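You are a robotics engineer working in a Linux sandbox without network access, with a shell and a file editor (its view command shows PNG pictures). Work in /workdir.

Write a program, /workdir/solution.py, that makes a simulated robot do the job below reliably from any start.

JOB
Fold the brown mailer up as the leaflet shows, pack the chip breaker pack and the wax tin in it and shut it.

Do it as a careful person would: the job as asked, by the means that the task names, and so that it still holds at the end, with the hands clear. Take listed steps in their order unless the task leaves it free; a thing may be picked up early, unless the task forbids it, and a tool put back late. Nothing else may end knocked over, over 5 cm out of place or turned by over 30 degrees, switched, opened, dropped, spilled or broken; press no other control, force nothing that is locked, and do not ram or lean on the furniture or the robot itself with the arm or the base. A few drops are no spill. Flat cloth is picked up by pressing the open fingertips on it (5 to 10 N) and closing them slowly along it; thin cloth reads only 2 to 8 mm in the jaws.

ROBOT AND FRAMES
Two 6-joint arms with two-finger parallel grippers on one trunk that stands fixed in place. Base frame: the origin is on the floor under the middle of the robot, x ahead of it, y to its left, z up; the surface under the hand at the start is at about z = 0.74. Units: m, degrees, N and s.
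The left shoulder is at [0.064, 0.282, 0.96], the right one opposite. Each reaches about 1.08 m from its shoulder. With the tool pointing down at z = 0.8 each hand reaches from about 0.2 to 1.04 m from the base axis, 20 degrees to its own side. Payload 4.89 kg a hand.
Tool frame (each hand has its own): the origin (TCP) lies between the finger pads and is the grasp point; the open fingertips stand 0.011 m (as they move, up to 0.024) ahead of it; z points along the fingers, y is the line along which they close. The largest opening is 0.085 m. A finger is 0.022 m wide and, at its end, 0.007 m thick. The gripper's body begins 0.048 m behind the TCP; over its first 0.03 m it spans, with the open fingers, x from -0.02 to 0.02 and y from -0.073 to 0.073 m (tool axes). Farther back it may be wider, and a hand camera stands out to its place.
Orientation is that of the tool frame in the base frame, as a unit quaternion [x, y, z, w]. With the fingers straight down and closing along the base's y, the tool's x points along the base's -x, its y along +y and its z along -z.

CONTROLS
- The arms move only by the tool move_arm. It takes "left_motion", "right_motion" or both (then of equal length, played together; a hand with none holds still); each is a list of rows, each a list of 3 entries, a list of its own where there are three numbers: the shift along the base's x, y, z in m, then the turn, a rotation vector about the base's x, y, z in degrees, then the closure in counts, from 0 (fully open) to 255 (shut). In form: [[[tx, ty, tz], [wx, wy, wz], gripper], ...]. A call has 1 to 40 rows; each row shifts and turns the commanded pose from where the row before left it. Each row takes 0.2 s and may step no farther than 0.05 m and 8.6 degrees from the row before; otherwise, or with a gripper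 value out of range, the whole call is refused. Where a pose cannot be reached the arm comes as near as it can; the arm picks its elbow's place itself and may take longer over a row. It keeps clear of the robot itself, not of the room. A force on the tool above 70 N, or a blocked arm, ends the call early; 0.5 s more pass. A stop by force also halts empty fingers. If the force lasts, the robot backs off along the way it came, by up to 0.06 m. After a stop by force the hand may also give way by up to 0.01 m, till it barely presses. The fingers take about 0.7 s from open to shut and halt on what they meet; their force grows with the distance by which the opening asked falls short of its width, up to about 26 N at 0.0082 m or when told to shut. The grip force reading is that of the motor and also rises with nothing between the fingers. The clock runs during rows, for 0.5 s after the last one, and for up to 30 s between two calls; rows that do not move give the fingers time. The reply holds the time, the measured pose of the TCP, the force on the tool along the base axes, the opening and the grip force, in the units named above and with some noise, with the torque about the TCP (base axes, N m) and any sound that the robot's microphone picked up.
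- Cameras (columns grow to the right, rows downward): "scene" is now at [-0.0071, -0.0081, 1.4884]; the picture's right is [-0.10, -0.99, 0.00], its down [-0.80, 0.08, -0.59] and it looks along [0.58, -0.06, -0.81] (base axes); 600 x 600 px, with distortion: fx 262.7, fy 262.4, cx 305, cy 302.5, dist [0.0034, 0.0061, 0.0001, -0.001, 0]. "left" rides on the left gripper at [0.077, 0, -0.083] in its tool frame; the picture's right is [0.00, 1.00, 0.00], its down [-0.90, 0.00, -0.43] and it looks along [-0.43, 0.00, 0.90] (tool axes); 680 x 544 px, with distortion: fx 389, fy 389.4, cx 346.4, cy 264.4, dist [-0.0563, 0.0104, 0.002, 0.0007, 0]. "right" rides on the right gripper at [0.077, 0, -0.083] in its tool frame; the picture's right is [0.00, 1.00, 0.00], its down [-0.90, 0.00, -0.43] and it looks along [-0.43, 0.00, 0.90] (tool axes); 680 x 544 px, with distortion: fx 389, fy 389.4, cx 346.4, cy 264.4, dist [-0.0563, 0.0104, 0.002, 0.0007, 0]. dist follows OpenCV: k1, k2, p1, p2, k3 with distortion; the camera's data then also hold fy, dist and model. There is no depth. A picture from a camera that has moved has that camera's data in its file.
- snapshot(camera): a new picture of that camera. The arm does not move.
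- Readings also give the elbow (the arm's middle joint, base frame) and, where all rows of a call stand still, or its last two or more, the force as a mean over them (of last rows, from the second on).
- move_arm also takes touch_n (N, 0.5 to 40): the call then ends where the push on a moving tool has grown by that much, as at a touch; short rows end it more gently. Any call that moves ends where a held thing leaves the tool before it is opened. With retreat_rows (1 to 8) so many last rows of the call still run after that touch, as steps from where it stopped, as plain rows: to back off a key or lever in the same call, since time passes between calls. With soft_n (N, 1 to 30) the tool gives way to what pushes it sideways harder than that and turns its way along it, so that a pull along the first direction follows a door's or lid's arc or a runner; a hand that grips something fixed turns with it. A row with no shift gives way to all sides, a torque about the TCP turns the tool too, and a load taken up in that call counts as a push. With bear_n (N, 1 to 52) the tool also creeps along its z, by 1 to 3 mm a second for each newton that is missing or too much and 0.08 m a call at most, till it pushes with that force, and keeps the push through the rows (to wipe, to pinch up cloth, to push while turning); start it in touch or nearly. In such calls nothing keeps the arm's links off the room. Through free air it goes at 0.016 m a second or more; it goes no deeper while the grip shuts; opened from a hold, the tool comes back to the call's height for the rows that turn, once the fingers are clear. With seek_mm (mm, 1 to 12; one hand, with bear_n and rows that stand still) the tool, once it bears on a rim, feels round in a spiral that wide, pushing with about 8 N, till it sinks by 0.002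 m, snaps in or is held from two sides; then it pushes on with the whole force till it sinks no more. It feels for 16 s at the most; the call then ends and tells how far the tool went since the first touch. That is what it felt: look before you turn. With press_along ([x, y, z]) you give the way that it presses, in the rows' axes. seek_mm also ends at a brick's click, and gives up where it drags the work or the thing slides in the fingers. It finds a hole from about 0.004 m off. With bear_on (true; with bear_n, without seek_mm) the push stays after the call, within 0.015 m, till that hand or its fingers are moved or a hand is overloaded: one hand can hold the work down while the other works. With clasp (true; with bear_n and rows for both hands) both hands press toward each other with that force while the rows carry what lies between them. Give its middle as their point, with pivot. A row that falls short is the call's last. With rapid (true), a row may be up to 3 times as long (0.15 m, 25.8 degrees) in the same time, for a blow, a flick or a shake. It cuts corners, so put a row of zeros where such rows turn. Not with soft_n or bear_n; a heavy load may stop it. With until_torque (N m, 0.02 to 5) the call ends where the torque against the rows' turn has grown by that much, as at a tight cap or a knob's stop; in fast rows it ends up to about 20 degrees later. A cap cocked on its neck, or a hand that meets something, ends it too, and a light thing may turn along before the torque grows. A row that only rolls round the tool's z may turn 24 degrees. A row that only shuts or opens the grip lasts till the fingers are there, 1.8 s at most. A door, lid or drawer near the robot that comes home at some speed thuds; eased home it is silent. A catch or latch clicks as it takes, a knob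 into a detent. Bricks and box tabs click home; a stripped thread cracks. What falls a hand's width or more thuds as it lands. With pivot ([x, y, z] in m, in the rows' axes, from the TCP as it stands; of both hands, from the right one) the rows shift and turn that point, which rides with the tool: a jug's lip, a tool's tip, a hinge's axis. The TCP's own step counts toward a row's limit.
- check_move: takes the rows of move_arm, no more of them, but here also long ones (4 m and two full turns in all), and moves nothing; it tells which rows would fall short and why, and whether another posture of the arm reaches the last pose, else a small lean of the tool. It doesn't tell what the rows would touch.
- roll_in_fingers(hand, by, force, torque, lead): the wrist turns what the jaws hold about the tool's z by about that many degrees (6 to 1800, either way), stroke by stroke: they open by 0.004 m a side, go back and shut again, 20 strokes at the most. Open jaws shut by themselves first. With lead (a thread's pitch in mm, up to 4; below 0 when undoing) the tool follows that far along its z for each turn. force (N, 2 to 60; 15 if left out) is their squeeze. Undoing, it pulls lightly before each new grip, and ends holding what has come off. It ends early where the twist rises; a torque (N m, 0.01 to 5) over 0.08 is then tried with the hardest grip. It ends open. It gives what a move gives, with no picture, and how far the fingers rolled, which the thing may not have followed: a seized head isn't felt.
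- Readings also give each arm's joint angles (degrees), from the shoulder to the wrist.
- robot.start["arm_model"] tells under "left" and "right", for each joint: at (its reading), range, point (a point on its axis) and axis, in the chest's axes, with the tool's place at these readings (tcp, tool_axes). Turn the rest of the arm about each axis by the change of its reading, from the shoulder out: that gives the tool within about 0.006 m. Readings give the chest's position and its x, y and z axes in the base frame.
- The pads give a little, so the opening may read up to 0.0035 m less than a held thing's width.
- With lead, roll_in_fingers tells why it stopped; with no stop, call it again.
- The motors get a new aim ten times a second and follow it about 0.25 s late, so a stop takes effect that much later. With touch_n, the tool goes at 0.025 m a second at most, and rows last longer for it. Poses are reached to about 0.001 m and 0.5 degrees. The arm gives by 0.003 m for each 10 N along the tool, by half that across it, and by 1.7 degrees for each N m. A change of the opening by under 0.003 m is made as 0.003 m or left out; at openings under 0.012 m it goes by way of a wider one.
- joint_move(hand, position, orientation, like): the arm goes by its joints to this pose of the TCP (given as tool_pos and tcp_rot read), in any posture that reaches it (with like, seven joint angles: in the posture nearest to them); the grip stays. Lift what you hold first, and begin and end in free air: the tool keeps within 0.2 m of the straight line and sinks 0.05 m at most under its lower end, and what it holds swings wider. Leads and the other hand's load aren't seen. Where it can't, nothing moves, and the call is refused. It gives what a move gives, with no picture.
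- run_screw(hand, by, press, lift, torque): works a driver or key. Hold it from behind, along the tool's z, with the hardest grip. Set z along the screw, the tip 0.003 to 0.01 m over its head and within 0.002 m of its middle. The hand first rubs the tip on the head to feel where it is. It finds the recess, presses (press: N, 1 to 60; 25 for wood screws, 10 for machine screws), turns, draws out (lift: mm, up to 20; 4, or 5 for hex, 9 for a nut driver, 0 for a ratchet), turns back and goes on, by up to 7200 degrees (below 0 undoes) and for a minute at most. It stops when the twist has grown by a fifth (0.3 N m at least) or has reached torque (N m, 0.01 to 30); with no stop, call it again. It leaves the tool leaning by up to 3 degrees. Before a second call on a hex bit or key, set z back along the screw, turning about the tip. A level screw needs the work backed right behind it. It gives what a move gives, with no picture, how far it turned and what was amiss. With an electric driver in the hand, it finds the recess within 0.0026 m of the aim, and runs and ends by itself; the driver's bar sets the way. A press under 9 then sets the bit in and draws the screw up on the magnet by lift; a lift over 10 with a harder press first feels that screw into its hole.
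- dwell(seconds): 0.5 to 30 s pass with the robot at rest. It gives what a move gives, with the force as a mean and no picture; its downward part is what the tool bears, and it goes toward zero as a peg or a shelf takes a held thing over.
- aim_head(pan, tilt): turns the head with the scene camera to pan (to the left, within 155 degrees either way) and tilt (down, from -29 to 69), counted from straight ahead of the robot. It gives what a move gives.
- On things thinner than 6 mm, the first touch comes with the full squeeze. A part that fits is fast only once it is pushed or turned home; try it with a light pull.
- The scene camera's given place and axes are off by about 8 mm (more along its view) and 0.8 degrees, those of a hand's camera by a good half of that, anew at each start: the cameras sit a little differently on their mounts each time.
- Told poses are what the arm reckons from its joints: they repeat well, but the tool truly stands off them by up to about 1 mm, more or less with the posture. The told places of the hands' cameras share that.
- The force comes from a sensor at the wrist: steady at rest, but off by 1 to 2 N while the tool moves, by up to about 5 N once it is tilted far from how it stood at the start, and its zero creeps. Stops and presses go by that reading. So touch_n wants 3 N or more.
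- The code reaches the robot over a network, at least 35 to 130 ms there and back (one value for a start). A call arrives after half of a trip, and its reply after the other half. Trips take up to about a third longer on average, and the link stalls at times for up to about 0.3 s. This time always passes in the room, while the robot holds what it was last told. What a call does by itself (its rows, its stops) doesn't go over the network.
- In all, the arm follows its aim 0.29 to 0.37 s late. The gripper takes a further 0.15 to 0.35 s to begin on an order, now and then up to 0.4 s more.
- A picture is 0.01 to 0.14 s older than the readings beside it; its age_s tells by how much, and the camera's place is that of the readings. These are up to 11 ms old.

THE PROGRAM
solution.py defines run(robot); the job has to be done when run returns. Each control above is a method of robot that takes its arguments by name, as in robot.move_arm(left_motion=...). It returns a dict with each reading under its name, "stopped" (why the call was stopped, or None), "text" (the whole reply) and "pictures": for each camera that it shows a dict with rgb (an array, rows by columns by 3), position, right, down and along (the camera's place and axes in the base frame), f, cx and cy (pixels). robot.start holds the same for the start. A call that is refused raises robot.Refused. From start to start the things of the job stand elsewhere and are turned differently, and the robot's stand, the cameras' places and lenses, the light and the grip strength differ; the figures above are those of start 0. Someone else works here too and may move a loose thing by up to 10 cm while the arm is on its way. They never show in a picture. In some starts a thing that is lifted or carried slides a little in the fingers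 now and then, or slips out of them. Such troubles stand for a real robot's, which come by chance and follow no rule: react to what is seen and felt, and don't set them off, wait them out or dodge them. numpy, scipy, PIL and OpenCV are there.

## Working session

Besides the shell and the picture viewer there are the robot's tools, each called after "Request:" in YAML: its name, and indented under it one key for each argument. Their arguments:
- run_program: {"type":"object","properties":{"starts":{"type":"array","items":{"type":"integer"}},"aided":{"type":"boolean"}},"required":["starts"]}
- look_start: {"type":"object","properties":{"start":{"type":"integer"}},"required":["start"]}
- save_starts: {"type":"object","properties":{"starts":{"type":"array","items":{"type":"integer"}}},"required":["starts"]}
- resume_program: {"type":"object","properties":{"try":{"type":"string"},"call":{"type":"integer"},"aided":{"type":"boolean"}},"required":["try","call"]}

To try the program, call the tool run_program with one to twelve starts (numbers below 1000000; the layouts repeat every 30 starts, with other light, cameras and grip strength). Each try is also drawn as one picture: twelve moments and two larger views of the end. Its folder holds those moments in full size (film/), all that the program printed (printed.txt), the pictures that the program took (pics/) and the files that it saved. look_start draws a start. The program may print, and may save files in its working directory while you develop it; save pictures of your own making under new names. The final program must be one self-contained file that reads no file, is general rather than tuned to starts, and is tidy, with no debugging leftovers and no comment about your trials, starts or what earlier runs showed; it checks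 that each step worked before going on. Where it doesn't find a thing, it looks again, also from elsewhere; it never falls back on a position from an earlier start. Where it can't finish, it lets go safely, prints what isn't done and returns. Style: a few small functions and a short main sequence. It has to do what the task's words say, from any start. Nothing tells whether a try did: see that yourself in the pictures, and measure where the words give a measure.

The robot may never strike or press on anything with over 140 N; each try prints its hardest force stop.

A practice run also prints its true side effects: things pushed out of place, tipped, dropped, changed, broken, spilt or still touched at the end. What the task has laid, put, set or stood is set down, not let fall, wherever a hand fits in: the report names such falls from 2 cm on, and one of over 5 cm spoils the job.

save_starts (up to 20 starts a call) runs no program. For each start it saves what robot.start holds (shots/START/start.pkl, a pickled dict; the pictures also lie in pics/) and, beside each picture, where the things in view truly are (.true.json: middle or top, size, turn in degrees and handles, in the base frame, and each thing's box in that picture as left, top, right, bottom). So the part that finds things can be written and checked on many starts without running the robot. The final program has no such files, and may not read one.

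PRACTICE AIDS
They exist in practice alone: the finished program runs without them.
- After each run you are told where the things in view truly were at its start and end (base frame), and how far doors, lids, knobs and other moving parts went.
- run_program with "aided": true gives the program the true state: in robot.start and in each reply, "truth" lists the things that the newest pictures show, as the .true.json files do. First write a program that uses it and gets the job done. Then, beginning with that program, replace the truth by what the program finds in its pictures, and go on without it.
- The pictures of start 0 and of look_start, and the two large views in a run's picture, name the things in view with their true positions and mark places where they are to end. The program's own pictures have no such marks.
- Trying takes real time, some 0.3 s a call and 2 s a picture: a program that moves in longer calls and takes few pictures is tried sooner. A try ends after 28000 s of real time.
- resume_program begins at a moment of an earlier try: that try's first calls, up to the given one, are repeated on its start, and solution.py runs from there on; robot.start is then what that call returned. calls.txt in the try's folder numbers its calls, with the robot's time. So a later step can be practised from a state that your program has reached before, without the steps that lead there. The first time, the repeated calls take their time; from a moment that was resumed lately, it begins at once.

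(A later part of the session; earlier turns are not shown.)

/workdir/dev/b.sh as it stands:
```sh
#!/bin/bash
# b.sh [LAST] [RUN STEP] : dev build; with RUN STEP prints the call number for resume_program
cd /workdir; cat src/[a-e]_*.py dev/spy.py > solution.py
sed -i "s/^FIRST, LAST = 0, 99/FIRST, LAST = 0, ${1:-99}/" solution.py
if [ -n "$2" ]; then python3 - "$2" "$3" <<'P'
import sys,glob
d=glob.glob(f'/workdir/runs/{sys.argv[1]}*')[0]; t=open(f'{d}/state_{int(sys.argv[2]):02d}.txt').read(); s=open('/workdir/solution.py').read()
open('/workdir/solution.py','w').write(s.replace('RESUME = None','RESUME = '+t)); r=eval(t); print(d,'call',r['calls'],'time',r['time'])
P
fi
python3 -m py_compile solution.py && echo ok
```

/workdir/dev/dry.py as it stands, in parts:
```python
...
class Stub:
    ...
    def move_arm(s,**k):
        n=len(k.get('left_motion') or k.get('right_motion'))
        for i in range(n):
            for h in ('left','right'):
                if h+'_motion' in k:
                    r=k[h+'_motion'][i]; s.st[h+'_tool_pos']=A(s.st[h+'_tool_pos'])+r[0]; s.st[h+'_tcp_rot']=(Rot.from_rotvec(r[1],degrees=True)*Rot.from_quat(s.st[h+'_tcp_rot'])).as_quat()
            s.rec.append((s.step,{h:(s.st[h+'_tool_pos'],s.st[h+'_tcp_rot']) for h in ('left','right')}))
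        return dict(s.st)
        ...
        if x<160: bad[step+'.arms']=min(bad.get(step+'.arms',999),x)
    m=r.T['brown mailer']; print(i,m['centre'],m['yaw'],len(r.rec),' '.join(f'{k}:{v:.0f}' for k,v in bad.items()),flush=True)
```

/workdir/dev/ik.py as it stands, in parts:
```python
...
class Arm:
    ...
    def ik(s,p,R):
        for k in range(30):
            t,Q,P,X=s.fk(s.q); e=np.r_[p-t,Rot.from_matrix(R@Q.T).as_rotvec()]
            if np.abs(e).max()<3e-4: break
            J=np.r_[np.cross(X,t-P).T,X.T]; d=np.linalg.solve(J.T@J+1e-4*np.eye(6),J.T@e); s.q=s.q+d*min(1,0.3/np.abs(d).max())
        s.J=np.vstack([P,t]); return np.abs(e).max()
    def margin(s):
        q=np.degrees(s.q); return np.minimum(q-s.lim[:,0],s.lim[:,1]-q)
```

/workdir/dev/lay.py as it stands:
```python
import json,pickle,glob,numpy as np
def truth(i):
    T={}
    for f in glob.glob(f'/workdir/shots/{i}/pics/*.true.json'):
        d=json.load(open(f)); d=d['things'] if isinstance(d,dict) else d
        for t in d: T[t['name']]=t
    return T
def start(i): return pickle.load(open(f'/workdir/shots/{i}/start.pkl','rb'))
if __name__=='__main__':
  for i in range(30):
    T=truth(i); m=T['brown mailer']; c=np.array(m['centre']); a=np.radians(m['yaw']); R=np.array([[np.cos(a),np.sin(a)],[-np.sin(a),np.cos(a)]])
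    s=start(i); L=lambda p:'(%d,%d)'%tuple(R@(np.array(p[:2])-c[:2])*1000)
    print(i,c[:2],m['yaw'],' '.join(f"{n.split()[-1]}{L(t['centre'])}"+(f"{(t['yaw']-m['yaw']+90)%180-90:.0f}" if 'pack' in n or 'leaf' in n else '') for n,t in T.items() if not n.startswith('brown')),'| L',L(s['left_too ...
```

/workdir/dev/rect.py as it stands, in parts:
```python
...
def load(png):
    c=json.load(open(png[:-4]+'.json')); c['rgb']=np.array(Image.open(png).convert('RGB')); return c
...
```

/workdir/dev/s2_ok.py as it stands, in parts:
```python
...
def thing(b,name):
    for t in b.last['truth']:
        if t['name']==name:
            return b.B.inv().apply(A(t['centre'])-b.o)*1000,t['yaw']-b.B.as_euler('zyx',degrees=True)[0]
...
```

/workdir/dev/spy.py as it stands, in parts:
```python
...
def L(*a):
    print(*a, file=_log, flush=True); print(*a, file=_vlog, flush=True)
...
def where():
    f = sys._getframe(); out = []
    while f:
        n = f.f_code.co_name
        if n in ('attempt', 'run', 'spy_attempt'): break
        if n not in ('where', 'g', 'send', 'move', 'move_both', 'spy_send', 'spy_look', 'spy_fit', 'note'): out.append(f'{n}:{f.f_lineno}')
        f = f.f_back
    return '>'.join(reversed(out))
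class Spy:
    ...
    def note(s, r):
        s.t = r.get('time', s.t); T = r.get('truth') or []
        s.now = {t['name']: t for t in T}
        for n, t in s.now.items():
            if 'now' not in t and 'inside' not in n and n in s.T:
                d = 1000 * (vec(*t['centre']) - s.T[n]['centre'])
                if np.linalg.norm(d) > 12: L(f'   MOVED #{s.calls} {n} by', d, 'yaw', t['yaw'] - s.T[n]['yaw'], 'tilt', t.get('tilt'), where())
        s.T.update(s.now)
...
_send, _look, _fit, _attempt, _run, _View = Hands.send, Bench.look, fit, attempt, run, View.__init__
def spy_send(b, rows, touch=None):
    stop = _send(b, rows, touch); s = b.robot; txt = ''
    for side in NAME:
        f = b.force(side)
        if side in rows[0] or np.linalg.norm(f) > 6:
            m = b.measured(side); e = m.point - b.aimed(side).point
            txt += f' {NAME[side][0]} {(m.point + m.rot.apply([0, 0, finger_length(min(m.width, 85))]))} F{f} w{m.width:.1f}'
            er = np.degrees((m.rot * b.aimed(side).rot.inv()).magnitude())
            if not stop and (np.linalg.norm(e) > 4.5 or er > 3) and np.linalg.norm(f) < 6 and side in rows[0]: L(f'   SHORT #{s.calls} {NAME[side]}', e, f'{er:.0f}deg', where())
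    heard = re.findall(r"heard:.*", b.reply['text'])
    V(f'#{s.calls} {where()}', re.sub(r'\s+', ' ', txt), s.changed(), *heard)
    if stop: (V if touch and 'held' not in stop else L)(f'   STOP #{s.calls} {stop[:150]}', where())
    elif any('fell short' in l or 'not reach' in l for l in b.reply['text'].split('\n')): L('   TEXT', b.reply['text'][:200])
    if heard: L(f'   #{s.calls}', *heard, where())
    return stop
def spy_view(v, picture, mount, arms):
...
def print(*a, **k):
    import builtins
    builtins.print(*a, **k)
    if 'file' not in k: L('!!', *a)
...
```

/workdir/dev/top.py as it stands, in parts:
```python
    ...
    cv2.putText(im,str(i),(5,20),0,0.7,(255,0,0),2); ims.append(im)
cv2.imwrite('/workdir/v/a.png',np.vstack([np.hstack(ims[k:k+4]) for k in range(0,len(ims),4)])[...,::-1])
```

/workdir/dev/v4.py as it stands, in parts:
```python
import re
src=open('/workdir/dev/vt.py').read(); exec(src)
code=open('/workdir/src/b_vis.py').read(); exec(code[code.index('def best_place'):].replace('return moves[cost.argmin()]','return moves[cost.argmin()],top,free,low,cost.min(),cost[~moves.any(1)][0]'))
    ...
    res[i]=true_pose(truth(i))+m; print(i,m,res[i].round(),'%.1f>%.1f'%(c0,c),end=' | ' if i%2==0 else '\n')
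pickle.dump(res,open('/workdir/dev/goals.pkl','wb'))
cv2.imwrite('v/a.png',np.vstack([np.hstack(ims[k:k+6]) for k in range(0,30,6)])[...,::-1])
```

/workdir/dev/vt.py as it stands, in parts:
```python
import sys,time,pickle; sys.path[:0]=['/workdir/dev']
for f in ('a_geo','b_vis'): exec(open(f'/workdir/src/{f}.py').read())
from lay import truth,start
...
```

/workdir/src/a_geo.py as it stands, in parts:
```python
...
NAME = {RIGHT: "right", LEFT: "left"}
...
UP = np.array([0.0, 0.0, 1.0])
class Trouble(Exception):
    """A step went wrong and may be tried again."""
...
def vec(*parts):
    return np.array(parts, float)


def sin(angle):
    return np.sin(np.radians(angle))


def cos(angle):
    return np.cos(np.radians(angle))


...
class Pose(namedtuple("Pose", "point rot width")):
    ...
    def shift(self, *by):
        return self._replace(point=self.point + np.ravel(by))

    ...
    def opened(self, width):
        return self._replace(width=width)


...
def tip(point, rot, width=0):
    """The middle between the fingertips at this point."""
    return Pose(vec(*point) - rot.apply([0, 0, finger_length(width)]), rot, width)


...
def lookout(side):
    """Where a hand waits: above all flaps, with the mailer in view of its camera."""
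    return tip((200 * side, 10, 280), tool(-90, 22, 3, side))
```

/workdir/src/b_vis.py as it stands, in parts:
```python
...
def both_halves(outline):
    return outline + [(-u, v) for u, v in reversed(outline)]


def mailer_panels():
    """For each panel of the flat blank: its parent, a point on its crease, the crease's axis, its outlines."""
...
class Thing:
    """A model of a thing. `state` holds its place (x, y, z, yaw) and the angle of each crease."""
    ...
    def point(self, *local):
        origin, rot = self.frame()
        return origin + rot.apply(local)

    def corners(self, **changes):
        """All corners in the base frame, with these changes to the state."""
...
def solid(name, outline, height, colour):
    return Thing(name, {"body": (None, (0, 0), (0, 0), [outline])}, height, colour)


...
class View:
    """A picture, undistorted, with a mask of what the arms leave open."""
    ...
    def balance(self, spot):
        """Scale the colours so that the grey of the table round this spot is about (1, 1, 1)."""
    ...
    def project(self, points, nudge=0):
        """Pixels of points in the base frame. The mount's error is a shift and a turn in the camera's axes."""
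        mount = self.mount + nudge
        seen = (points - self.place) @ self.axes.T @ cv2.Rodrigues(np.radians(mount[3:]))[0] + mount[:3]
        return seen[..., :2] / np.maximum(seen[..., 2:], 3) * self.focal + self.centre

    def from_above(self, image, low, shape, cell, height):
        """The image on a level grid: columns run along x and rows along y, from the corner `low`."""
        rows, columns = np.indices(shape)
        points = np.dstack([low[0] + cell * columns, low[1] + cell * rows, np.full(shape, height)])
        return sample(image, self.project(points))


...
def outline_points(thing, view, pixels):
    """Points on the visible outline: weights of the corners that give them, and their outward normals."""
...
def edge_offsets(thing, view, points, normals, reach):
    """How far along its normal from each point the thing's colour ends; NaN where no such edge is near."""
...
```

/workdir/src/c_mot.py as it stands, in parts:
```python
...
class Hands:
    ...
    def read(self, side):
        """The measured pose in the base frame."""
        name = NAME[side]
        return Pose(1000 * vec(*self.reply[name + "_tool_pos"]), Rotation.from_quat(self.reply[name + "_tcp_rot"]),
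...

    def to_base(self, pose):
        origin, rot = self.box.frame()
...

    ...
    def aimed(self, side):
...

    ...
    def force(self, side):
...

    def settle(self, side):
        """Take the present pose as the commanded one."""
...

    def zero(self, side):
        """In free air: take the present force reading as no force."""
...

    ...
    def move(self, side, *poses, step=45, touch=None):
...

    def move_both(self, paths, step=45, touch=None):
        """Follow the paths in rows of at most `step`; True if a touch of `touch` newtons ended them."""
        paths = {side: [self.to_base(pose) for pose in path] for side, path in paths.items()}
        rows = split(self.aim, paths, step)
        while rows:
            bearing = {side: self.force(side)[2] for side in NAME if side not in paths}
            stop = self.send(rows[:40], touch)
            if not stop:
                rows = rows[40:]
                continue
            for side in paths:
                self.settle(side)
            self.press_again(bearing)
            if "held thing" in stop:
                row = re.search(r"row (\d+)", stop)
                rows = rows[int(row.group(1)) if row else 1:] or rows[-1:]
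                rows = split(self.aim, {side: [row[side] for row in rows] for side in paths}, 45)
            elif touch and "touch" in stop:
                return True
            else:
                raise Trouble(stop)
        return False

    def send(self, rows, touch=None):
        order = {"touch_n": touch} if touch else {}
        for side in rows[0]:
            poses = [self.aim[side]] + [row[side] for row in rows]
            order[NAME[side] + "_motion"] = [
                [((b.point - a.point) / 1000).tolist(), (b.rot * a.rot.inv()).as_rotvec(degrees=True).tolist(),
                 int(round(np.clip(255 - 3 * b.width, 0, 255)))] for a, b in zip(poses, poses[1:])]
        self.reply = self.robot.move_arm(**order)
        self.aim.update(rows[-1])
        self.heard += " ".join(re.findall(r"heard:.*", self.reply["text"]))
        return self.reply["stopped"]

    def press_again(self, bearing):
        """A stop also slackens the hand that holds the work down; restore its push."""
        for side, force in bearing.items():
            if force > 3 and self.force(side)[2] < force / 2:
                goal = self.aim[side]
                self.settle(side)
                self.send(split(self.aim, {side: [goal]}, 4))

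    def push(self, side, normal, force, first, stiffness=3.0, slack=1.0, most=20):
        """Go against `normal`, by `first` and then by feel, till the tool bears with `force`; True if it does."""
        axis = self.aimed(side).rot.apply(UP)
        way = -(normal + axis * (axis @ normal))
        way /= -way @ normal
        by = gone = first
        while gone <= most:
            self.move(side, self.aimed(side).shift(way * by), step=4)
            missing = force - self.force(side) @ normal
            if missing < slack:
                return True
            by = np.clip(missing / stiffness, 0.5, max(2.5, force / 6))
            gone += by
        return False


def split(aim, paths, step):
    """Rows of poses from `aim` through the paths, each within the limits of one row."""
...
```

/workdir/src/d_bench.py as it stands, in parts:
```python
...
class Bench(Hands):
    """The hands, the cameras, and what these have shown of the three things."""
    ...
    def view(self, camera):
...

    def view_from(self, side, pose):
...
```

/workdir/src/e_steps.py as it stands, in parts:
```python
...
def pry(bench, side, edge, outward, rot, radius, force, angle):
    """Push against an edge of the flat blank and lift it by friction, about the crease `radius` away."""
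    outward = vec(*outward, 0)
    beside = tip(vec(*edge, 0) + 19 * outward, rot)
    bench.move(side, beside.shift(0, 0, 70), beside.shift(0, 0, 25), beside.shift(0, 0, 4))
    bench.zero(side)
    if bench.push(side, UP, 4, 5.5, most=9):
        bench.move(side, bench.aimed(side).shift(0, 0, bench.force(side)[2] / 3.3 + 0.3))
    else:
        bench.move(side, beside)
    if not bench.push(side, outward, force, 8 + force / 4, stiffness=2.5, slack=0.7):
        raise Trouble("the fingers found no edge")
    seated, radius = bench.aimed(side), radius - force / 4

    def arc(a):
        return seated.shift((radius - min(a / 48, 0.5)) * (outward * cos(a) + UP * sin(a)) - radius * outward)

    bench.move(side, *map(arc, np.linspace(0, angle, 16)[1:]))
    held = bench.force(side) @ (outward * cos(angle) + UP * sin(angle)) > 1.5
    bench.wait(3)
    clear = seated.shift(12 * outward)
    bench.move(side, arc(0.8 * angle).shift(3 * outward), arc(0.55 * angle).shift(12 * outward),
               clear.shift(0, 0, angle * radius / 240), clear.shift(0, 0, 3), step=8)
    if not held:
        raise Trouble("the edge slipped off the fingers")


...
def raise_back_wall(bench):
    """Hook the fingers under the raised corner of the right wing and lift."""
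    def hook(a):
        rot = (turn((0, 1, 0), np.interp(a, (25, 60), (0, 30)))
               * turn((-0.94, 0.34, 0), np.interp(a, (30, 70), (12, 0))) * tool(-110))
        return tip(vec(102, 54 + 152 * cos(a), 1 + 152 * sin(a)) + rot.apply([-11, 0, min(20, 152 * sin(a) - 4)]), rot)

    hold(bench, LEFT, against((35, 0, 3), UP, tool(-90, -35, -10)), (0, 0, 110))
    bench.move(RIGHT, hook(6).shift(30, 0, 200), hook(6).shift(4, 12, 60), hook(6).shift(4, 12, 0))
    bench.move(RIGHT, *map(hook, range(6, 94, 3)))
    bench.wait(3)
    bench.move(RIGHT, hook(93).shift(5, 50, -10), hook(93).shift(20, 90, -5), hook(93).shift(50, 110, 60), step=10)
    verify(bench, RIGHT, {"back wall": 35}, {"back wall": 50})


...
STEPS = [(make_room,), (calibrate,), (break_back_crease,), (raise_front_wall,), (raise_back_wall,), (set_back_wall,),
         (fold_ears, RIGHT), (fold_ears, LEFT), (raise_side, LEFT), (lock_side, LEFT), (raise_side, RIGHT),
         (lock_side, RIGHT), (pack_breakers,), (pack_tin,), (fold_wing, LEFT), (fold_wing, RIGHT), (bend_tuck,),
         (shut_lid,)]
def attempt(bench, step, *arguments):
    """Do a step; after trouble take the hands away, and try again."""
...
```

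```bash
cd /workdir; grep -A9 "look r #71" runs/039_start11/vlog.txt | cut -c1-200; grep -B2 -A6 "look r #53" runs/039_start11/vlog.txt | cut -c1-200; ls runs/039_start11/film; python3 - <<'E'
import pickle,numpy as np
s=pickle.load(open('/workdir/shots/11/start.pkl','rb'))
m=s['arm_model']['right']
for k in m: print(k,np.round(m[k],3).tolist())
E
```

```text
   look r #71 err [ 0.2 -1.   0.1] [0.96] 
#72 raise_front_wall:734>pry:691  r [ 31.7 -131.9 3.6] F[-0.1 0. 0.1] w0.0 l [16.9 23.3 5.8] F[-8.2 -2. 25.4] w0.0 
#73 raise_front_wall:734>pry:693>push:520  r [ 31.7 -131.3 -0.1] F[ 0.6 -1. 7.1] w0.0 
   STOP #73 stopped in row 2 (right hand): the force on the tool passed its limit at 70 N (the readings are from after the stop); the commanded pose is now the me raise_front_wall:734>pry:693>push:520
#74 raise_front_wall:734>pry:693>push:520>press_again:511  l [16.9 23.7 5.8] F[-9.9 -2.4 32.4] w0.0 
!! raise_front_wall: stopped in row 2 (right hand): the force on the tool passed its limit at 70 N (the readings are from after the stop); the commanded pose is now the measured one
#75 withdraw:612  r [199.7 10.2 280.1] F[-0.4 -0.6 -0.7] w0.0 l [17.1 23.7 5.8] F[-9.6 -3. 33.1] w0.0 
   MOVED #76 brown mailer by [ 2.  0. 13.] yaw 0.0 tilt 13 withdraw:612
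#76 withdraw:612  l [-200.3 9.7 277.7] F[ 0.7 -0.2 1.1] w0.0 
#77 raise_front_wall:732>hold:666  l [15. 25.2 66.5] F[-0.5 -0.7 -0.3] w0.0 
#51 break_back_crease:718>hold:668>press:660>push:520  l [29.3 90. 4.9] F[-10.5 -3.8 25.2] w0.0 
#52 break_back_crease:718>hold:669>look:592>view_from:570  r [199.6 8.4 280.5] F[ 0.2 -0.6 -0.4] w0.0 l [29.4 89.9 4.9] F[-10.2 -3. 24.6] w0.0 
   look r #53 err [ 0.4 -1.1  0.1] [0.98] 
#54 break_back_crease:719>pry:691  r [ 31.8 -132.3 4.6] F[-0.4 0.8 0.4] w0.0 l [28.6 90.3 4.9] F[-7.9 -2.8 25. ] w0.0 
#55 break_back_crease:719>pry:693>push:520  r [ 31.1 -132.8 -0. ] F[ 0.9 -1.4 4.7] w0.0 l [28.6 90.3 4.9] F[-8.7 -1.1 24.2] w0.0 
#56 break_back_crease:719>pry:694  r [ 31.2 -131.9 -0.1] F[ 0.5 -0.8 -0.2] w0.0 l [28.6 90.3 4.9] F[-8.3 -1.5 24.7] w0.0 
#57 break_back_crease:719>pry:697>push:520  r [ 31.3 -122.9 0.3] F[ 1.5 -2. -0.7] w0.0 l [28.6 90.3 4.9] F[-8.3 -1.4 24.7] w0.0 
#58 break_back_crease:719>pry:697>push:520  r [ 31.6 -122.5 0.2] F[ 0.3 -7.5 0.2] w0.0 l [28.9 90.7 4.9] F[-7.3 -0. 23.4] w0.0 
#59 break_back_crease:719>pry:697>push:520  r [ 31.6 -122.1 -0. ] F[ 1.1 -11. 1.5] w0.0 l [29.1 91. 5. ] F[-6.6 0.8 23.7] w0.0 
00_0s.png
01_15s.png
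02_26s.png
03_44s.png
04_57s.png
05_71s.png
06_83s.png
07_101s.png
08_124s.png
09_148s.png
10_168s.png
11_194s.png
at [0.41, 18.47, 0.0, 95.12, 113.6, 90.03, 0.37]
range [[-170.0, 170.0], [-95.0, 112.0], [0.0, 0.0], [2.0, 164.0], [-66.0, 273.0], [-170.0, 170.0], [-175.0, 175.0]]
point [[0.06, -0.42, 0.0], [0.059, -0.282, 0.0], [0.059, -0.282, 0.0], [0.195, -0.412, 0.403], [0.554, -0.41, 0.246], [0.553, -0.282, 0.246], [0.653, -0.282, 0.146]]
axis [[0.0, 0.0, 1.0], [-0.007, 1.0, 0.0], [0.0, 0.0, 0.0], [-0.007, 1.0, 0.0], [0.007, -1.0, 0.0], [-1.0, -0.007, -0.0], [0.0, -0.001, -1.0]]Traceback (most recent call last):
  File "<stdin>", line 4, in <module>
    return _wrapfunc(a, 'round', decimals=decimals, out=out)
    return _wrapit(obj, method, *args, **kwds)
    result = getattr(arr, method)(*args, **kwds)
numpy._core._exceptions._UFuncOutputCastingError: Cannot cast ufunc 'multiply' output from dtype('float64') to dtype('bool') with casting rule 'same_kind'
```

View /workdir/runs/039_start11/film.png

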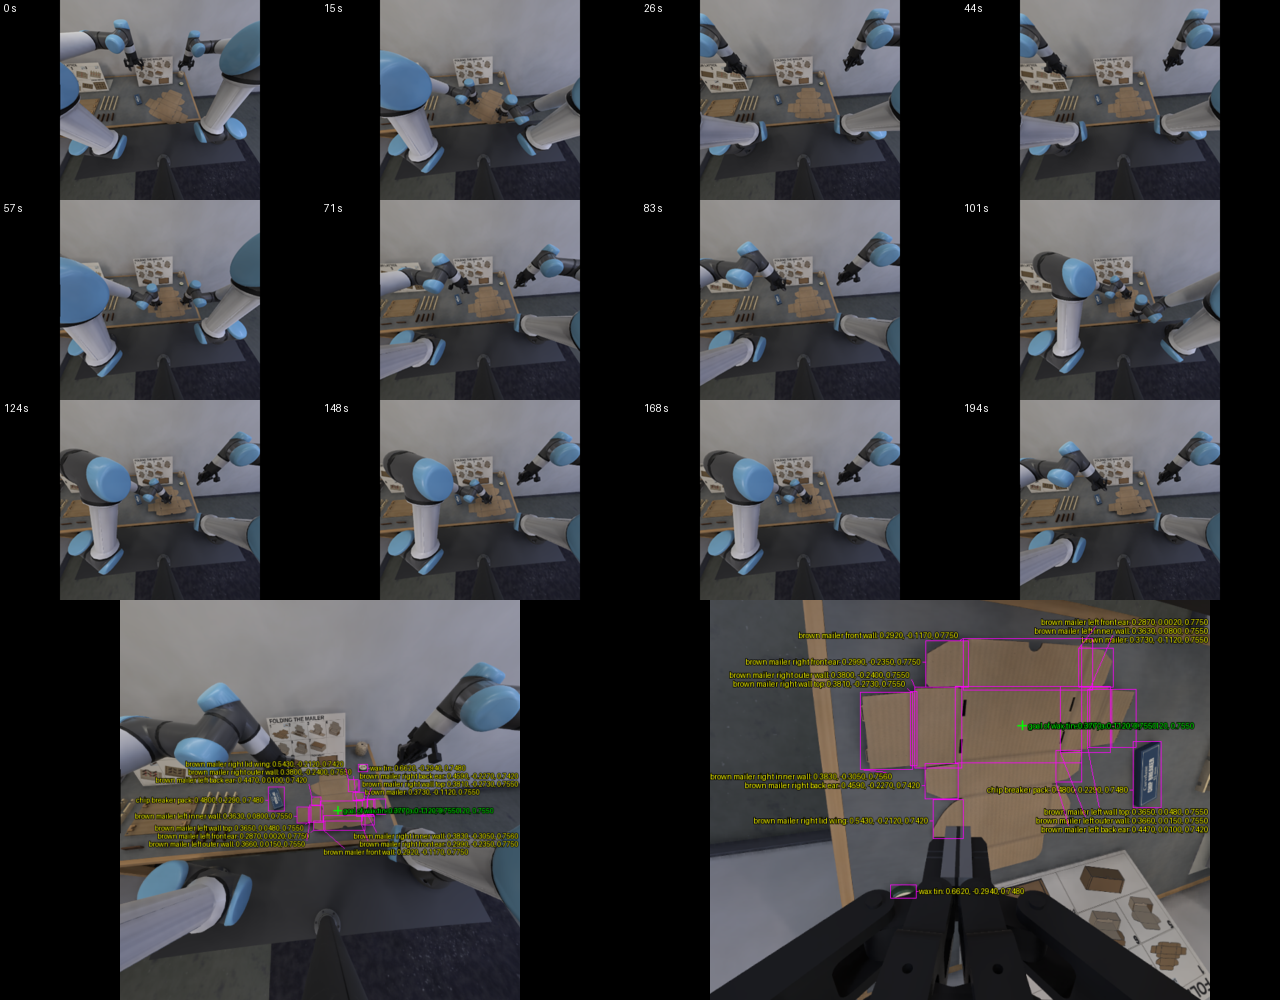

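```bash
cd /workdir; cat > dev/lv.py <<'E'
# helpers to load views saved by the dev wrapper
import sys,time,pickle,glob; sys.path[:0]=['/workdir/dev']
for f in ('a_geo','b_vis'): exec(open(f'/workdir/src/{f}.py').read())
np.set_printoptions(precision=1,suppress=True,linewidth=200)
def new_things():
    return (Thing("mailer",mailer_panels(),3,brown),solid("pack",both_halves([(67.5,-27.5),(67.5,27.5)]),16,navy),solid("tin",[(27*cos(a),27*sin(a)) for a in range(0,360,20)],17,green_rimmed))
def rundir(r): return sorted(glob.glob(f'/workdir/runs/{r}*'),key=len)[0]
def load(run,call):
    d=rundir(run); m=pickle.load(open(f'{d}/view_{call:03d}.pkl','rb')); p=dict(m['picture'],rgb=cv2.imread(f'{d}/view_{call:03d}.png')[...,::-1])
    M,P,C=new_things(); M.state.update(m['mailer']); P.state.update(m['pack']); C.state.update(m['tin'])
    return View(p,m['mount'].copy(),m['arms']).balance(M.point(0,110,0)),M,P,C,m
def draw(thing,view,sc=1,im=None):
    if im is None:
        im=np.uint8(np.clip(view.rgb*110,0,255)); im[view.open==0,2]=120; im=cv2.resize(im,None,fx=sc,fy=sc,interpolation=cv2.INTER_CUBIC)
    px=view.project(thing.corners()); w,n=outline_points(thing,view,px)
    if len(w):
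        e=edge_offsets(thing,view,w@px,n,3)
        for p,x in zip(w@px,e): cv2.circle(im,tuple(np.int32((p+.5)*sc)),1,(0,255,0) if abs(x)<1 else (255,255,0) if abs(x)<2 else (255,0,0),-1)
    return im
def save(*ims,cols=3,name='/workdir/v/a.png'):
    h=max(i.shape[0] for i in ims); w=max(i.shape[1] for i in ims); ims=[cv2.copyMakeBorder(i,0,h-i.shape[0],0,w-i.shape[1],0) for i in ims]; cols=min(cols,len(ims))
    while len(ims)%cols: ims.append(ims[0]*0)
    cv2.imwrite(name,np.vstack([np.hstack(ims[k:k+cols]) for k in range(0,len(ims),cols)])[...,::-1])
E
python3 - <<'E'
exec(open('/workdir/dev/lv.py').read())
v,M,P,C,m=load('039_start11',71)
im=v.from_above(v.rgb,vec(150,-300),(360,300),1,740); im=np.ascontiguousarray(np.uint8(np.clip(im*110,0,255)))
for u,vv in ((25,-120),(39,-120),(25,-142),(39,-142)):
    p=M.point(u,vv,0); cv2.circle(im,(int(p[0]-150),int(p[1]+300)),1,(255,0,0),-1)
save(im)
E
grep -E "^#(7[3]|84|9[4-7]) " runs/039_start11/vlog.txt | cut -c1-200
```

```text
#73 raise_front_wall:734>pry:693>push:520  r [ 31.7 -131.3 -0.1] F[ 0.6 -1. 7.1] w0.0 
#84 raise_front_wall:734>pry:693>push:520  r [ 32.1 -132. 0.7] F[ 1.3 -2.4 0. ] w0.0 
#94 raise_front_wall:734>pry:691  r [ 31.5 -131.1 3.6] F[ 0.2 -0.4 0. ] w0.0 l [16.5 24.1 5.7] F[-7.3 -2.3 25.8] w0.0 
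#95 raise_front_wall:734>pry:693>push:520  r [ 31.6 -131.3 -0.1] F[-1.3 1.7 0.1] w0.0 
#96 raise_front_wall:734>pry:693>push:520>press_again:511  l [16.6 24.1 7.2] F[1.5 0.9 1.4] w0.0 
#97 withdraw:612  r [199.3 10.8 279.8] F[-0.7 -0.2 0.2] w0.0 
```

View /workdir/v/a.png

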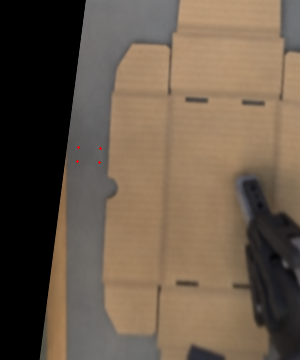

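```bash
cd /workdir; python3 - <<'E'
s=open('dev/spy.py').read()
s=s.replace("""L(f'   SHORT #{s.calls} {NAME[side]}', e, f'{er:.0f}deg', where())""","""L(f'   SHORT #{s.calls} {NAME[side]}', e, f'{er:.0f}deg', where(), extra(b))""")
s=s.replace("""def spy_send(""","""def extra(b): return [l[:400] for l in b.reply['text'].split('\\n') if not l.startswith(('left', 'right', 'truth', 'chest', 'head', 'time', 'heard'))]
def spy_send(""")
s=s.replace("""if 'now' not in t and 'inside' not in n and n in s.T:""","""if 'now' not in t and 'inside' not in n and n in s.T and 'brace' not in n and 'strip' not in n:""")
s=s.replace("""if np.linalg.norm(d) > 12: L(""","""if np.linalg.norm(d) > 12 and not (n == 'brown mailer' and abs(d[2]) > 10): L(""")
open('dev/spy.py','w').write(s)
s=open('src/c_mot.py').read()
s=s.replace('''            bearing = {side: self.force(side)[2] for side in NAME if side not in paths}
            stop = self.send(rows[:40], touch)
            if not stop:
                rows = rows[40:]
                continue
            for side in paths:
                self.settle(side)
            self.press_again(bearing)
''','''            bearing = {side: self.aim[side] for side in NAME if side not in paths and self.force(side)[2] > 3}
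            stop = self.send(rows[:40], touch)
            if not stop:
                rows = rows[40:]
                continue
            if bearing:  # A stop also slackens the hand that holds the work down.
                self.send(split(self.aim, {side: [pose] for side, pose in bearing.items()}, 4))
''')
s=s[:s.index('    def press_again')]+s[s.index('    def push('):]
s=s.replace('''        self.aim.update(rows[-1])
''','''        self.aim.update(rows[-1])
        if self.reply["stopped"]:
            for side in NAME:
                self.settle(side)
''')
open('src/c_mot.py','w').write(s)
s=open('src/e_steps.py').read()
old=s[s.index('    beside = tip(vec(*edge, 0) + 19 * outward, rot)'):s.index('    if not bench.push(side, outward, force')]
new='''    above = tip(vec(*edge, 7) - 6 * outward, rot)
    bench.move(side, above.shift(0, 0, 70), above.shift(0, 0, 20), above)
    bench.zero(side)
    if not bench.push(side, UP, 4, 5.5, most=10):
        raise Trouble("the fingers did not feel the blank")
    level = bench.aimed(side).shift(0, 0, bench.force(side)[2] / 2.7)
    bench.move(side, level.shift(0, 0, 4), level.shift(25 * outward + 4 * UP), level.shift(25 * outward - 2.5 * UP), step=12)
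'''
s=s.replace(old,new)
open('src/e_steps.py','w').write(s)
E
dev/b.sh 4 039_start28 4; grep -E "^(80|64) " runs/039_start28/calls.txt runs/039_start11/calls.txt; grep -h "pry:69[34]" runs/039_start{1,28}/vlog.txt | cut -c1-120
```

```text
/workdir/runs/039_start28 call 80 time 155.9
ok
runs/039_start28/calls.txt:64 113.0 s move_arm
runs/039_start28/calls.txt:80 155.9 s move_arm
runs/039_start11/calls.txt:64 118.6 s move_arm
runs/039_start11/calls.txt:80 148.0 s move_arm
#57 break_back_crease:719>pry:693>push:520  r [ 30.6 -132. -0.1] F[0.2 0.9 1.6] w0.0 l [25.7 86.5 4.7] F[-9. -4.9 27.2] 
#58 break_back_crease:719>pry:693>push:520  r [ 30.7 -132. -0.1] F[-2. 0.9 4.9] w0.0 l [25.7 86.5 4.7] F[-8.8 -4.5 27.4]
#59 break_back_crease:719>pry:694  r [ 31.6 -132.5 -0. ] F[-0.3 0.3 -0.2] w0.0 l [25.8 86.5 4.7] F[-9.3 -4.7 27.6] w0.0 
#75 raise_front_wall:734>pry:693>push:520  r [ 32.5 -130.9 -0.2] F[ 1.5 -1.1 5.3] w0.0 l [15.8 22.7 5.8] F[-8.3 -3.2 25.
#76 raise_front_wall:734>pry:694  r [ 32.3 -131.2 -0.1] F[-0.2 -0.1 0.2] w0.0 l [15.9 22.6 5.8] F[-8.3 -2.9 24.8] w0.0 
#48 break_back_crease:719>pry:693>push:520  r [ 31.4 -130. -0. ] F[ 0.1 -0.2 1.5] w0.0 l [23.5 88. 4.8] F[-8.2 -5.6 26.3
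#49 break_back_crease:719>pry:693>push:520  r [ 31.4 -129.9 -0. ] F[ 1. -1.8 4.7] w0.0 l [23.5 88. 4.8] F[-8.4 -5.6 26.1
#50 break_back_crease:719>pry:694  r [ 31.3 -129.6 -0. ] F[ 0.3 -0.4 2.3] w0.0 l [23.6 88. 4.8] F[-8.3 -5.7 26.5] w0.0 
#65 raise_front_wall:734>pry:693>push:520  r [ 32. -131.3 -0.2] F[-1.8 -0.3 3.6] w0.0 l [15.8 23.2 5.8] F[-9.1 -4.4 25.2
#66 raise_front_wall:734>pry:694  r [ 32.6 -131.7 -0.2] F[-2. 0.4 2.6] w0.0 l [15.8 23.2 5.8] F[-9.1 -3.8 25.3] w0.0 
```

Request:
resume_program:
  try: "runs/039_start28"
  call: 80
  aided: true

```text
start 28: the program ran to its end; ended at 275 s after 66 calls; force stops 0; side effects: none; picture: runs/040_start28/film.png
truly, at the start (base frame, m): brown mailer middle [0.658, 0.009, 0.741], turned -98.0 degrees; chip breaker pack middle [0.833, 0.181, 0.748], turned -8.0 degrees; brown mailer inside top [0.662, 0.008, 0.743], turned -98.0 degrees; wax tin middle [0.428, -0.188, 0.748], turned -173.0 degrees; brown mailer left front ear middle [0.594, 0.138, 0.741], turned to -0.0 degrees (shut 90.0, open 0.0); brown mailer right front ear middle [0.56, -0.097, 0.741], turned to -0.0 degrees (shut 90.0, open 0.0); brown mailer right inner wall middle [0.631, -0.183, 0.741], turned to 0.0 degrees (shut 90.0, open 0.0); brown mailer left wall top middle [0.681, 0.168, 0.741], turned to 0.0 degrees (shut 90.0, open 0.0); brown mailer left inner wall middle [0.686, 0.2, 0.741], turned to 0.0 degrees (shut 90.0, open 0.0); brown mailer right wall top middle [0.636, -0.151, 0.741], turned to 0.0 degrees (shut 90.0, open 0.0); brown mailer left outer wall middle [0.676, 0.135, 0.741], turned to -0.0 degrees (shut 90.0, open 0.0); brown mailer right outer wall middle [0.64, -0.118, 0.741], turned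 to -0.0 degrees (shut 90.0, open 0.0); brown mailer front wall middle [0.576, 0.02, 0.741], turned to 0.0 degrees (shut 90.0, open 0.0); brown mailer right back ear middle [0.723, -0.12, 0.741], turned to 0.0 degrees (shut 90.0, open 0.0); brown mailer left back ear middle [0.756, 0.115, 0.741], turned to 0.0 degrees (shut 90.0, open 0.0); brown mailer back wall middle [0.741, -0.003, 0.741], turned to -0.0 degrees (shut 90.0, open 0.0)
truly, at the end (base frame, m): brown mailer middle [0.67, -0.02, 0.753], turned -93.0 degrees; chip breaker pack middle [0.833, 0.181, 0.748], turned -8.0 degrees; brown mailer inside top [0.674, -0.021, 0.753], turned -93.0 degrees; wax tin middle [0.428, -0.188, 0.748], turned -173.0 degrees; brown mailer left front ear middle [0.623, 0.101, 0.792], turned to -0.1 degrees (shut 90.0, open 0.0); brown mailer left inner wall middle [0.68, 0.173, 0.753], turned to -0.0 degrees (shut 90.0, open 0.0); brown mailer left wall top middle [0.678, 0.14, 0.753], turned to 0.3 degrees (shut 90.0, open 0.0); brown mailer left outer wall middle [0.677, 0.108, 0.753], turned to 0.0 degrees (shut 90.0, open 0.0); brown mailer left back ear middle [0.757, 0.094, 0.743], turned to 0.1 degrees (shut 90.0, open 0.0); brown mailer front wall middle [0.617, -0.017, 0.793], turned to 77.8 degrees (shut 90.0, open 0.0); brown mailer left lid wing middle [0.84, 0.079, 0.746], turned to 0.2 degrees (shut 90.0, open 0.0); brown mailer back wall middle [0.752, -0.025, 0.743], turned to 14.0 degrees (shut 90.0, open 0.0); walnut brace middle [0.887, 0.325, 0.75], turned -43.0 degrees; brown mailer lid middle [0.834, -0.029, 0.746], turned to 0.1 degrees (shut 90.0, open 0.0); walnut brace middle [0.918, 0.359, 0.75], turned -44.0 degrees; brown mailer right front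 ear middle [0.61, -0.136, 0.792], turned to -0.1 degrees (shut 90.0, open 0.0)
truly, parts that move: brown mailer left front ear turns from 90 (shut) to 0 (open) degrees: -0 at the start, -0.1 to -0 on the way, -0.1 at the end; brown mailer right front ear turns from 90 (shut) to 0 (open) degrees: -0 at the start, -0.1 to -0 on the way, -0.1 at the end; brown mailer right inner wall turns from 90 (shut) to 0 (open) degrees: 0 at the start, 0 to 0 on the way, -0 at the end; brown mailer left wall top turns from 90 (shut) to 0 (open) degrees: 0 at the start, 0 to 0.4 on the way, 0.3 at the end; brown mailer left inner wall turns from 90 (shut) to 0 (open) degrees: 0 at the start, 0 to 0 on the way, -0 at the end; brown mailer right wall top turns from 90 (shut) to 0 (open) degrees: 0 at the start, 0 to 0.4 on the way, 0.3 at the end; brown mailer left outer wall turns from 90 (shut) to 0 (open) degrees: -0 at the start, -0 to 1.1 on the way, 0 at the end; brown mailer right outer wall turns from 90 (shut) to 0 (open) degrees: -0 at the start, -0 to 1.4 on the way, 0.2 at the end
raise_back_wall: the back wall stands at only 15 degrees
raise_back_wall: the back wall stands at only 15 degrees
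raise_back_wall: the back wall stands at only 16 degrees
raise_back_wall: the back wall stands at only 16 degrees
Stopped: raise_back_wall keeps failing. Not done: raise_back_wall, set_back_wall, fold_ears, fold_ears, raise_side, lock_side, raise_side, lock_side, pack_breakers, pack_tin, fold_wing, fold_wing, bend_tuck, shut_lid
```

```bash
cd /workdir; head -5 runs/040_start28/log.txt | cut -c1-700
```

```text
== 4 raise_back_wall () #80 t=156
   look r #87 err [2.5 0.1 0. ] [0.95] 
   SHORT #88 right [ 28.5 -18.8 201.8] 1deg raise_back_wall:745 []
   SHORT #89 right [ 28.6 -18.2 201.3] 1deg raise_back_wall:746 []
   SHORT #91 right [ 29.  -18.3 200.8] 1deg raise_back_wall:748 []
```

```bash
cd /workdir; cat > solution.py <<'E'
def run(robot):
    r=robot.move_arm(right_motion=[[[0.04,0.01,-0.005],[0,0,0],255]]*8+[[[0,0,-0.02],[0,0,0],255]]*4)
    print(r['stopped'],r['right_tool_pos'],'|',r['text'][:600])
    r=robot.move_arm(right_motion=[[[-0.03,0,0],[0,0,0],255]]*2)
    print(r['stopped'],r['right_tool_pos'],'|',r['text'][:300])
E
```

```text
(no output)
```

Request:
resume_program:
  try: "runs/039_start28"
  call: 80

```text
start 28: the program ran to its end; ended at 160 s after 2 calls; force stops 0; side effects: none; picture: runs/041_start28/film.png
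truly, at the start (base frame, m): brown mailer middle [0.658, 0.009, 0.741], turned -98.0 degrees; chip breaker pack middle [0.833, 0.181, 0.748], turned -8.0 degrees; brown mailer inside top [0.662, 0.008, 0.743], turned -98.0 degrees; wax tin middle [0.428, -0.188, 0.748], turned -173.0 degrees; brown mailer left front ear middle [0.594, 0.138, 0.741], turned to -0.0 degrees (shut 90.0, open 0.0); brown mailer right front ear middle [0.56, -0.097, 0.741], turned to -0.0 degrees (shut 90.0, open 0.0); brown mailer right inner wall middle [0.631, -0.183, 0.741], turned to 0.0 degrees (shut 90.0, open 0.0); brown mailer left wall top middle [0.681, 0.168, 0.741], turned to 0.0 degrees (shut 90.0, open 0.0); brown mailer left inner wall middle [0.686, 0.2, 0.741], turned to 0.0 degrees (shut 90.0, open 0.0); brown mailer right wall top middle [0.636, -0.151, 0.741], turned to 0.0 degrees (shut 90.0, open 0.0); brown mailer left outer wall middle [0.676, 0.135, 0.741], turned to -0.0 degrees (shut 90.0, open 0.0); brown mailer right outer wall middle [0.64, -0.118, 0.741], turned to -0.0 degrees (shut 90.0, open 0.0); brown mailer front wall middle [0.576, 0.02, 0.741], turned to 0.0 degrees (shut 90.0, open 0.0); brown mailer right back ear middle [0.723, -0.12, 0.741], turned to 0.0 degrees (shut 90.0, open 0.0); brown mailer left back ear middle [0.756, 0.115, 0.741], turned to 0.0 degrees (shut 90.0, open 0.0); brown mailer back wall middle [0.741, -0.003, 0.741], turned to -0.0 degrees (shut 90.0, open 0.0)
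truly, at the end (base frame, m): brown mailer middle [0.666, -0.013, 0.754], turned -93.0 degrees; chip breaker pack middle [0.833, 0.181, 0.748], turned -8.0 degrees; brown mailer inside top [0.67, -0.013, 0.755], turned -93.0 degrees; wax tin middle [0.428, -0.188, 0.748], turned -173.0 degrees; mailer leaflet middle [0.86, -0.336, 0.873], turned -130.0 degrees; brown mailer left front ear middle [0.621, 0.109, 0.795], turned to -0.1 degrees (shut 90.0, open 0.0); brown mailer right lid wing middle [0.823, -0.131, 0.742], turned to 0.3 degrees (shut 90.0, open 0.0); brown mailer left inner wall middle [0.677, 0.18, 0.755], turned to -0.0 degrees (shut 90.0, open 0.0); brown mailer left wall top middle [0.675, 0.148, 0.755], turned to 0.4 degrees (shut 90.0, open 0.0); brown mailer right back ear middle [0.739, -0.136, 0.742], turned to 0.2 degrees (shut 90.0, open 0.0); brown mailer left outer wall middle [0.673, 0.115, 0.754], turned to 0.1 degrees (shut 90.0, open 0.0); brown mailer lid middle [0.829, -0.022, 0.742], turned to 0.2 degrees (shut 90.0, open 0.0); brown mailer tuck flap middle [0.907, -0.027, 0.742], turned to -0.0 degrees (shut 90.0, open 0.0); brown mailer left back ear middle [0.753, 0.101, 0.742], turned to 0.1 degrees (shut 90.0, open 0.0); brown mailer back wall middle [0.748, -0.017, 0.742], turned to 13.3 degrees (shut 90.0, open 0.0); brown mailer right outer wall middle [0.658, -0.14, 0.754], turned to 0.2 degrees (shut 90.0, open 0.0)
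truly, parts that move: brown mailer left front ear turns from 90 (shut) to 0 (open) degrees: -0 at the start, -0.1 to -0 on the way, -0.1 at the end; brown mailer right front ear turns from 90 (shut) to 0 (open) degrees: -0 at the start, -0.1 to -0 on the way, -0.1 at the end; brown mailer right inner wall turns from 90 (shut) to 0 (open) degrees: 0 at the start, 0 to 0 on the way, -0 at the end; brown mailer left wall top turns from 90 (shut) to 0 (open) degrees: 0 at the start, 0 to 0.4 on the way, 0.4 at the end; brown mailer left inner wall turns from 90 (shut) to 0 (open) degrees: 0 at the start, 0 to 0 on the way, -0 at the end; brown mailer right wall top turns from 90 (shut) to 0 (open) degrees: 0 at the start, 0 to 0.4 on the way, 0.4 at the end; brown mailer left outer wall turns from 90 (shut) to 0 (open) degrees: -0 at the start, -0 to 0.1 on the way, 0.1 at the end; brown mailer right outer wall turns from 90 (shut) to 0 (open) degrees: -0 at the start, -0 to 0.2 on the way, 0.2 at the end
None [0.9171, -0.1623, 1.01] | time: 158.3
left_tool_pos: [0.6867, 0.1925, 1.0426]
left_tcp_rot: [0.028, 0.981, -0.189, -0.033]
left_wrist_force: [1.6, -1.5, 1.1]
left_ft_torque: [0.25, 0.19, -0.07]
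left_opening: 0.0
left_gripper_force: 27.0
left_joint angles: [0.4, 22.5, 0.0, 79.0, 96.9, 68.4, -3.8]
left_elbow: [0.222, 0.412, 1.3532]
right_tool_pos: [0.9171, -0.1623, 1.01]
right_tcp_rot: [0.027, 0.981, 0.193, -0.019]
right_wrist_force: [-0.3, 1.0, -1.0]
right_ft_torque: [-0.03, -0.03, -0.03]
right_opening: 0.0
right_gripper_force: 28.0
right_joint angles: [2.1, 69.5, 0.0, 1.8, 70.5, 67.7, 5.1]
right_elbow: [0.4569, -0.3981
None [0.8566, -0.1616, 1.0099] | time: 159.8
left_tool_pos: [0.6866, 0.1925, 1.0427]
left_tcp_rot: [0.028, 0.981, -0.189, -0.034]
left_wrist_force: [2.0, -1.7, 0.8]
left_ft_torque: [0.27, 0.25, -0.1]
left_opening: 0.0
left_gripper_force: 26.8
left_joint angles: [0.4, 22.5, 0.0, 79.0, 96.9, 68.4, -3.8]
left_elbow: [0.222, 0.412, 1.3
```

```bash
cd /workdir; python3 - <<'E'
s=open('dev/spy.py').read()
s=s.replace("""if not l.startswith(('left', 'right', 'truth', 'chest', 'head', 'time', 'heard'))]""","""if not re.match(r'[\\w ,]+: [-\\[\\d]|heard', l)]""")
s=s.replace("""    elif any('fell short' in l or 'not reach' in l for l in b.reply['text'].split('\\n')): L('   TEXT', b.reply['text'][:200])
""","""    elif extra(b): L('   TEXT', extra(b), where())
""").replace(", where(), extra(b))",", where())")
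open('dev/spy.py','w').write(s)
E
cat > dev/dry2.py <<'E'
"offline reach check: dry2.py [layouts] ; poses from dev/goals.pkl, or x,y,yaw given as a:b:c"
import sys,glob,pickle; sys.path[:0]=['/workdir/dev']
for f in sorted(glob.glob('/workdir/src/[a-e]_*.py')): exec(open(f).read())
from lay import truth,start
from ik import Arm
import inspect
class R: 
    def __init__(s,i): s.start=start(i)
class Dry(Bench):
    def read(s,side): return s.aim[side] if hasattr(s,'aim') else Bench.read(s,side)
    def send(s,rows,touch=None):
        f=sys._getframe()
        while f.f_back.f_code.co_name!='attempt': f=f.f_back
        for r in rows: s.aim.update(r); s.rec.append((f'{s.step}',dict(s.aim),f.f_lineno-f.f_code.co_firstlineno))
    def wait(s,t): pass
    def force(s,side): return vec(0,-3,3)+vec(3*side,0,0)
    def push(s,side,normal,force,first,**k): s.move(side,s.aimed(side).shift(-normal*first*.6)); return True
    def view(s,c): return None
    def find(s,t): pass
    def measured(s,side): return s.aimed(side).opened(9.5)
    def look(s,side,expected=None): s.view_from(side,lookout(side)); s.mailer.state.update(expected or {})
def spot(*a): pass
def still_held(*a): pass
def segd(P,Q):
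    f=lambda P:np.vstack([np.linspace(a,b,8) for a,b in zip(P[:-1],P[1:])]); return np.linalg.norm(f(P)[:,None]-f(Q)[None],axis=2).min()
goals=pickle.load(open('/workdir/dev/goals.pkl','rb'))
def record(i,g):
    r=R(i); b=Dry(r); b.rec=[]; T=truth(i); b.mailer.state.update(x=g[0],y=g[1],yaw=g[2])
    for t,n in ((b.pack,'chip breaker pack'),(b.tin,'wax tin')): t.state.update(x=1000*T[n]['centre'][0],y=1000*T[n]['centre'][1],yaw=T[n]['yaw'])
    b.aim={s:b.to_base(lookout(s)) for s in NAME}
    for st in STEPS[2:]:
        b.step=st[0].__name__.replace('raise_','r').replace('_wall','')[:10]+''.join('RL'[a<0] for a in st[1:]); attempt(b,*st)
    return r,b
if __name__=='__main__':
  for a in sys.argv[1:]:
    i,g=(1,[float(x) for x in a.split(':')]) if ':' in a else (int(a),goals[int(a)])
    r,b=record(i,g); arms={s:Arm(r.start,NAME[s]) for s in NAME}; bad={}; last={}
    for step,d,line in b.rec[::2]:
        for s,p in d.items():
            if last.get(s) is p: continue
            last[s]=p; q=arms[s].q.copy(); e=arms[s].ik(p.point/1000,p.rot.as_matrix()); m=arms[s].margin(); k=f'{step}+{line}{NAME[s][0]}'
            if e>0.002: bad[k+'.far']=min(bad.get(k+'.far',0),-e*1000); arms[s].q=q
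            elif m.min()<6: k+=f'.j{m.argmin()}'; bad[k]=min(bad.get(k,99),m.min())
            elif abs(np.sin(arms[s].q[4]))<0.25: k+='.sing'; bad[k]=min(bad.get(k,99),np.degrees(abs(np.sin(arms[s].q[4]))))
        if len(last)==2:
            x=segd(arms[1].J[2:6],arms[-1].J[2:6])*1000
            if x<150: bad[step+'.arms']=min(bad.get(step+'.arms',999),x)
    print(a,np.round(g),' '.join(f'{k}:{v:.0f}' for k,v in bad.items()),flush=True)
E
sed -i 's/hook(6).shift(30, 0, 200), hook(6).shift(4, 12, 60)/hook(6).shift(15, 8, 95), hook(6).shift(4, 12, 60)/' src/e_steps.py
(python3 dev/dry2.py $(seq 0 14) > /tmp/d1.txt &  python3 dev/dry2.py $(seq 15 29) > /tmp/d2.txt; wait); cat /tmp/d1.txt /tmp/d2.txt | cut -c1-330
```

```text
0 [ 581.   42. -124.] rfront.arms:145 lock_sideR.arms:141 pack_break+9l.j2:6 pack_break+9l.far:-22
1 [412. -59. -79.] lock_sideR.arms:141
2 [415.  -4. -86.] lock_sideR.arms:141
3 [ 426. -110.  -95.] fold_earsR+16r.j2:3 fold_earsR+17r.j2:5 lock_sideR.arms:141
4 [ 387.  110. -147.] break_back.arms:131 rfront.arms:134 fold_earsR+16r.j2:5 lock_sideL.arms:134 lock_sideR.arms:134
5 [375. 117. -89.] fold_earsL+19l.j2:5 fold_earsL+16l.j2:-4 fold_earsL+17l.j2:-2 lock_sideR.arms:141
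6 [466. 133. -88.] lock_sideR.arms:141
7 [361. -67. -88.] fold_earsR+16r.j2:-0 fold_earsR+17r.j2:2 lock_sideR.arms:141
8 [493.  14. -87.] lock_sideR.arms:141
9 [ 559.   63. -118.] rfront.arms:147 lock_sideR.arms:141 pack_break+9l.far:-8 pack_break+9l.j2:3
10 [572. -29. -89.] lock_sideR.arms:141
11 [375. -71. -87.] fold_earsR+16r.j2:1 fold_earsR+17r.j2:3 lock_sideR.arms:141
12 [395.  66. -93.] fold_earsL+16l.j2:4 lock_sideR.arms:141
13 [406. 130. -96.] fold_earsL+16l.j2:3 fold_earsL+17l.j2:5 lock_sideR.arms:141
14 [392. -87. -86.] fold_earsR+16r.j2:3 fold_earsR+17r.j2:5 lock_sideR.arms:141
15 [380.  -5. -91.] lock_sideR.arms:141
16 [367.  21. -93.] fold_earsL+16l.j2:5 lock_sideR.arms:141
17 [367.  55. -91.] fold_earsL+16l.j2:1 fold_earsL+17l.j2:3 lock_sideR.arms:141
18 [344. 158. -95.] rback+7l.j2:6 rback+5l.j2:6 fold_earsL+17l.j2:-5 fold_earsL+19l.j2:3 fold_earsL+16l.j2:-7 lock_sideR.arms:141 fold_wingL+10l.j2:5 fold_wingL+12l.j2:5 fold_wingR+8l.j2:2 fold_wingR+5l.j2:3
19 [459.  53. -87.] lock_sideR.arms:141
20 [363.  64. -90.] fold_earsL+19l.j2:5 fold_earsL+16l.j2:-1 fold_earsL+17l.j2:1 lock_sideR.arms:141
21 [471.  87. -93.] lock_sideR.arms:141
22 [449. -73. -89.] lock_sideR.arms:141
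23 [399.  40. -90.] lock_sideR.arms:141
24 [410. 205. -87.] fold_earsL+16l.j2:-3 fold_earsL+17l.j2:-0 lock_sideR.arms:141
25 [413. -30. -93.] lock_sideR.arms:141
26 [463.   3. -83.] lock_sideR.arms:141
27 [ 597.   42. -105.] lock_sideR.arms:141
28 [658.  -1. -95.] lock_sideR.arms:141
29 [457. -28. -92.] lock_sideR.arms:141
```

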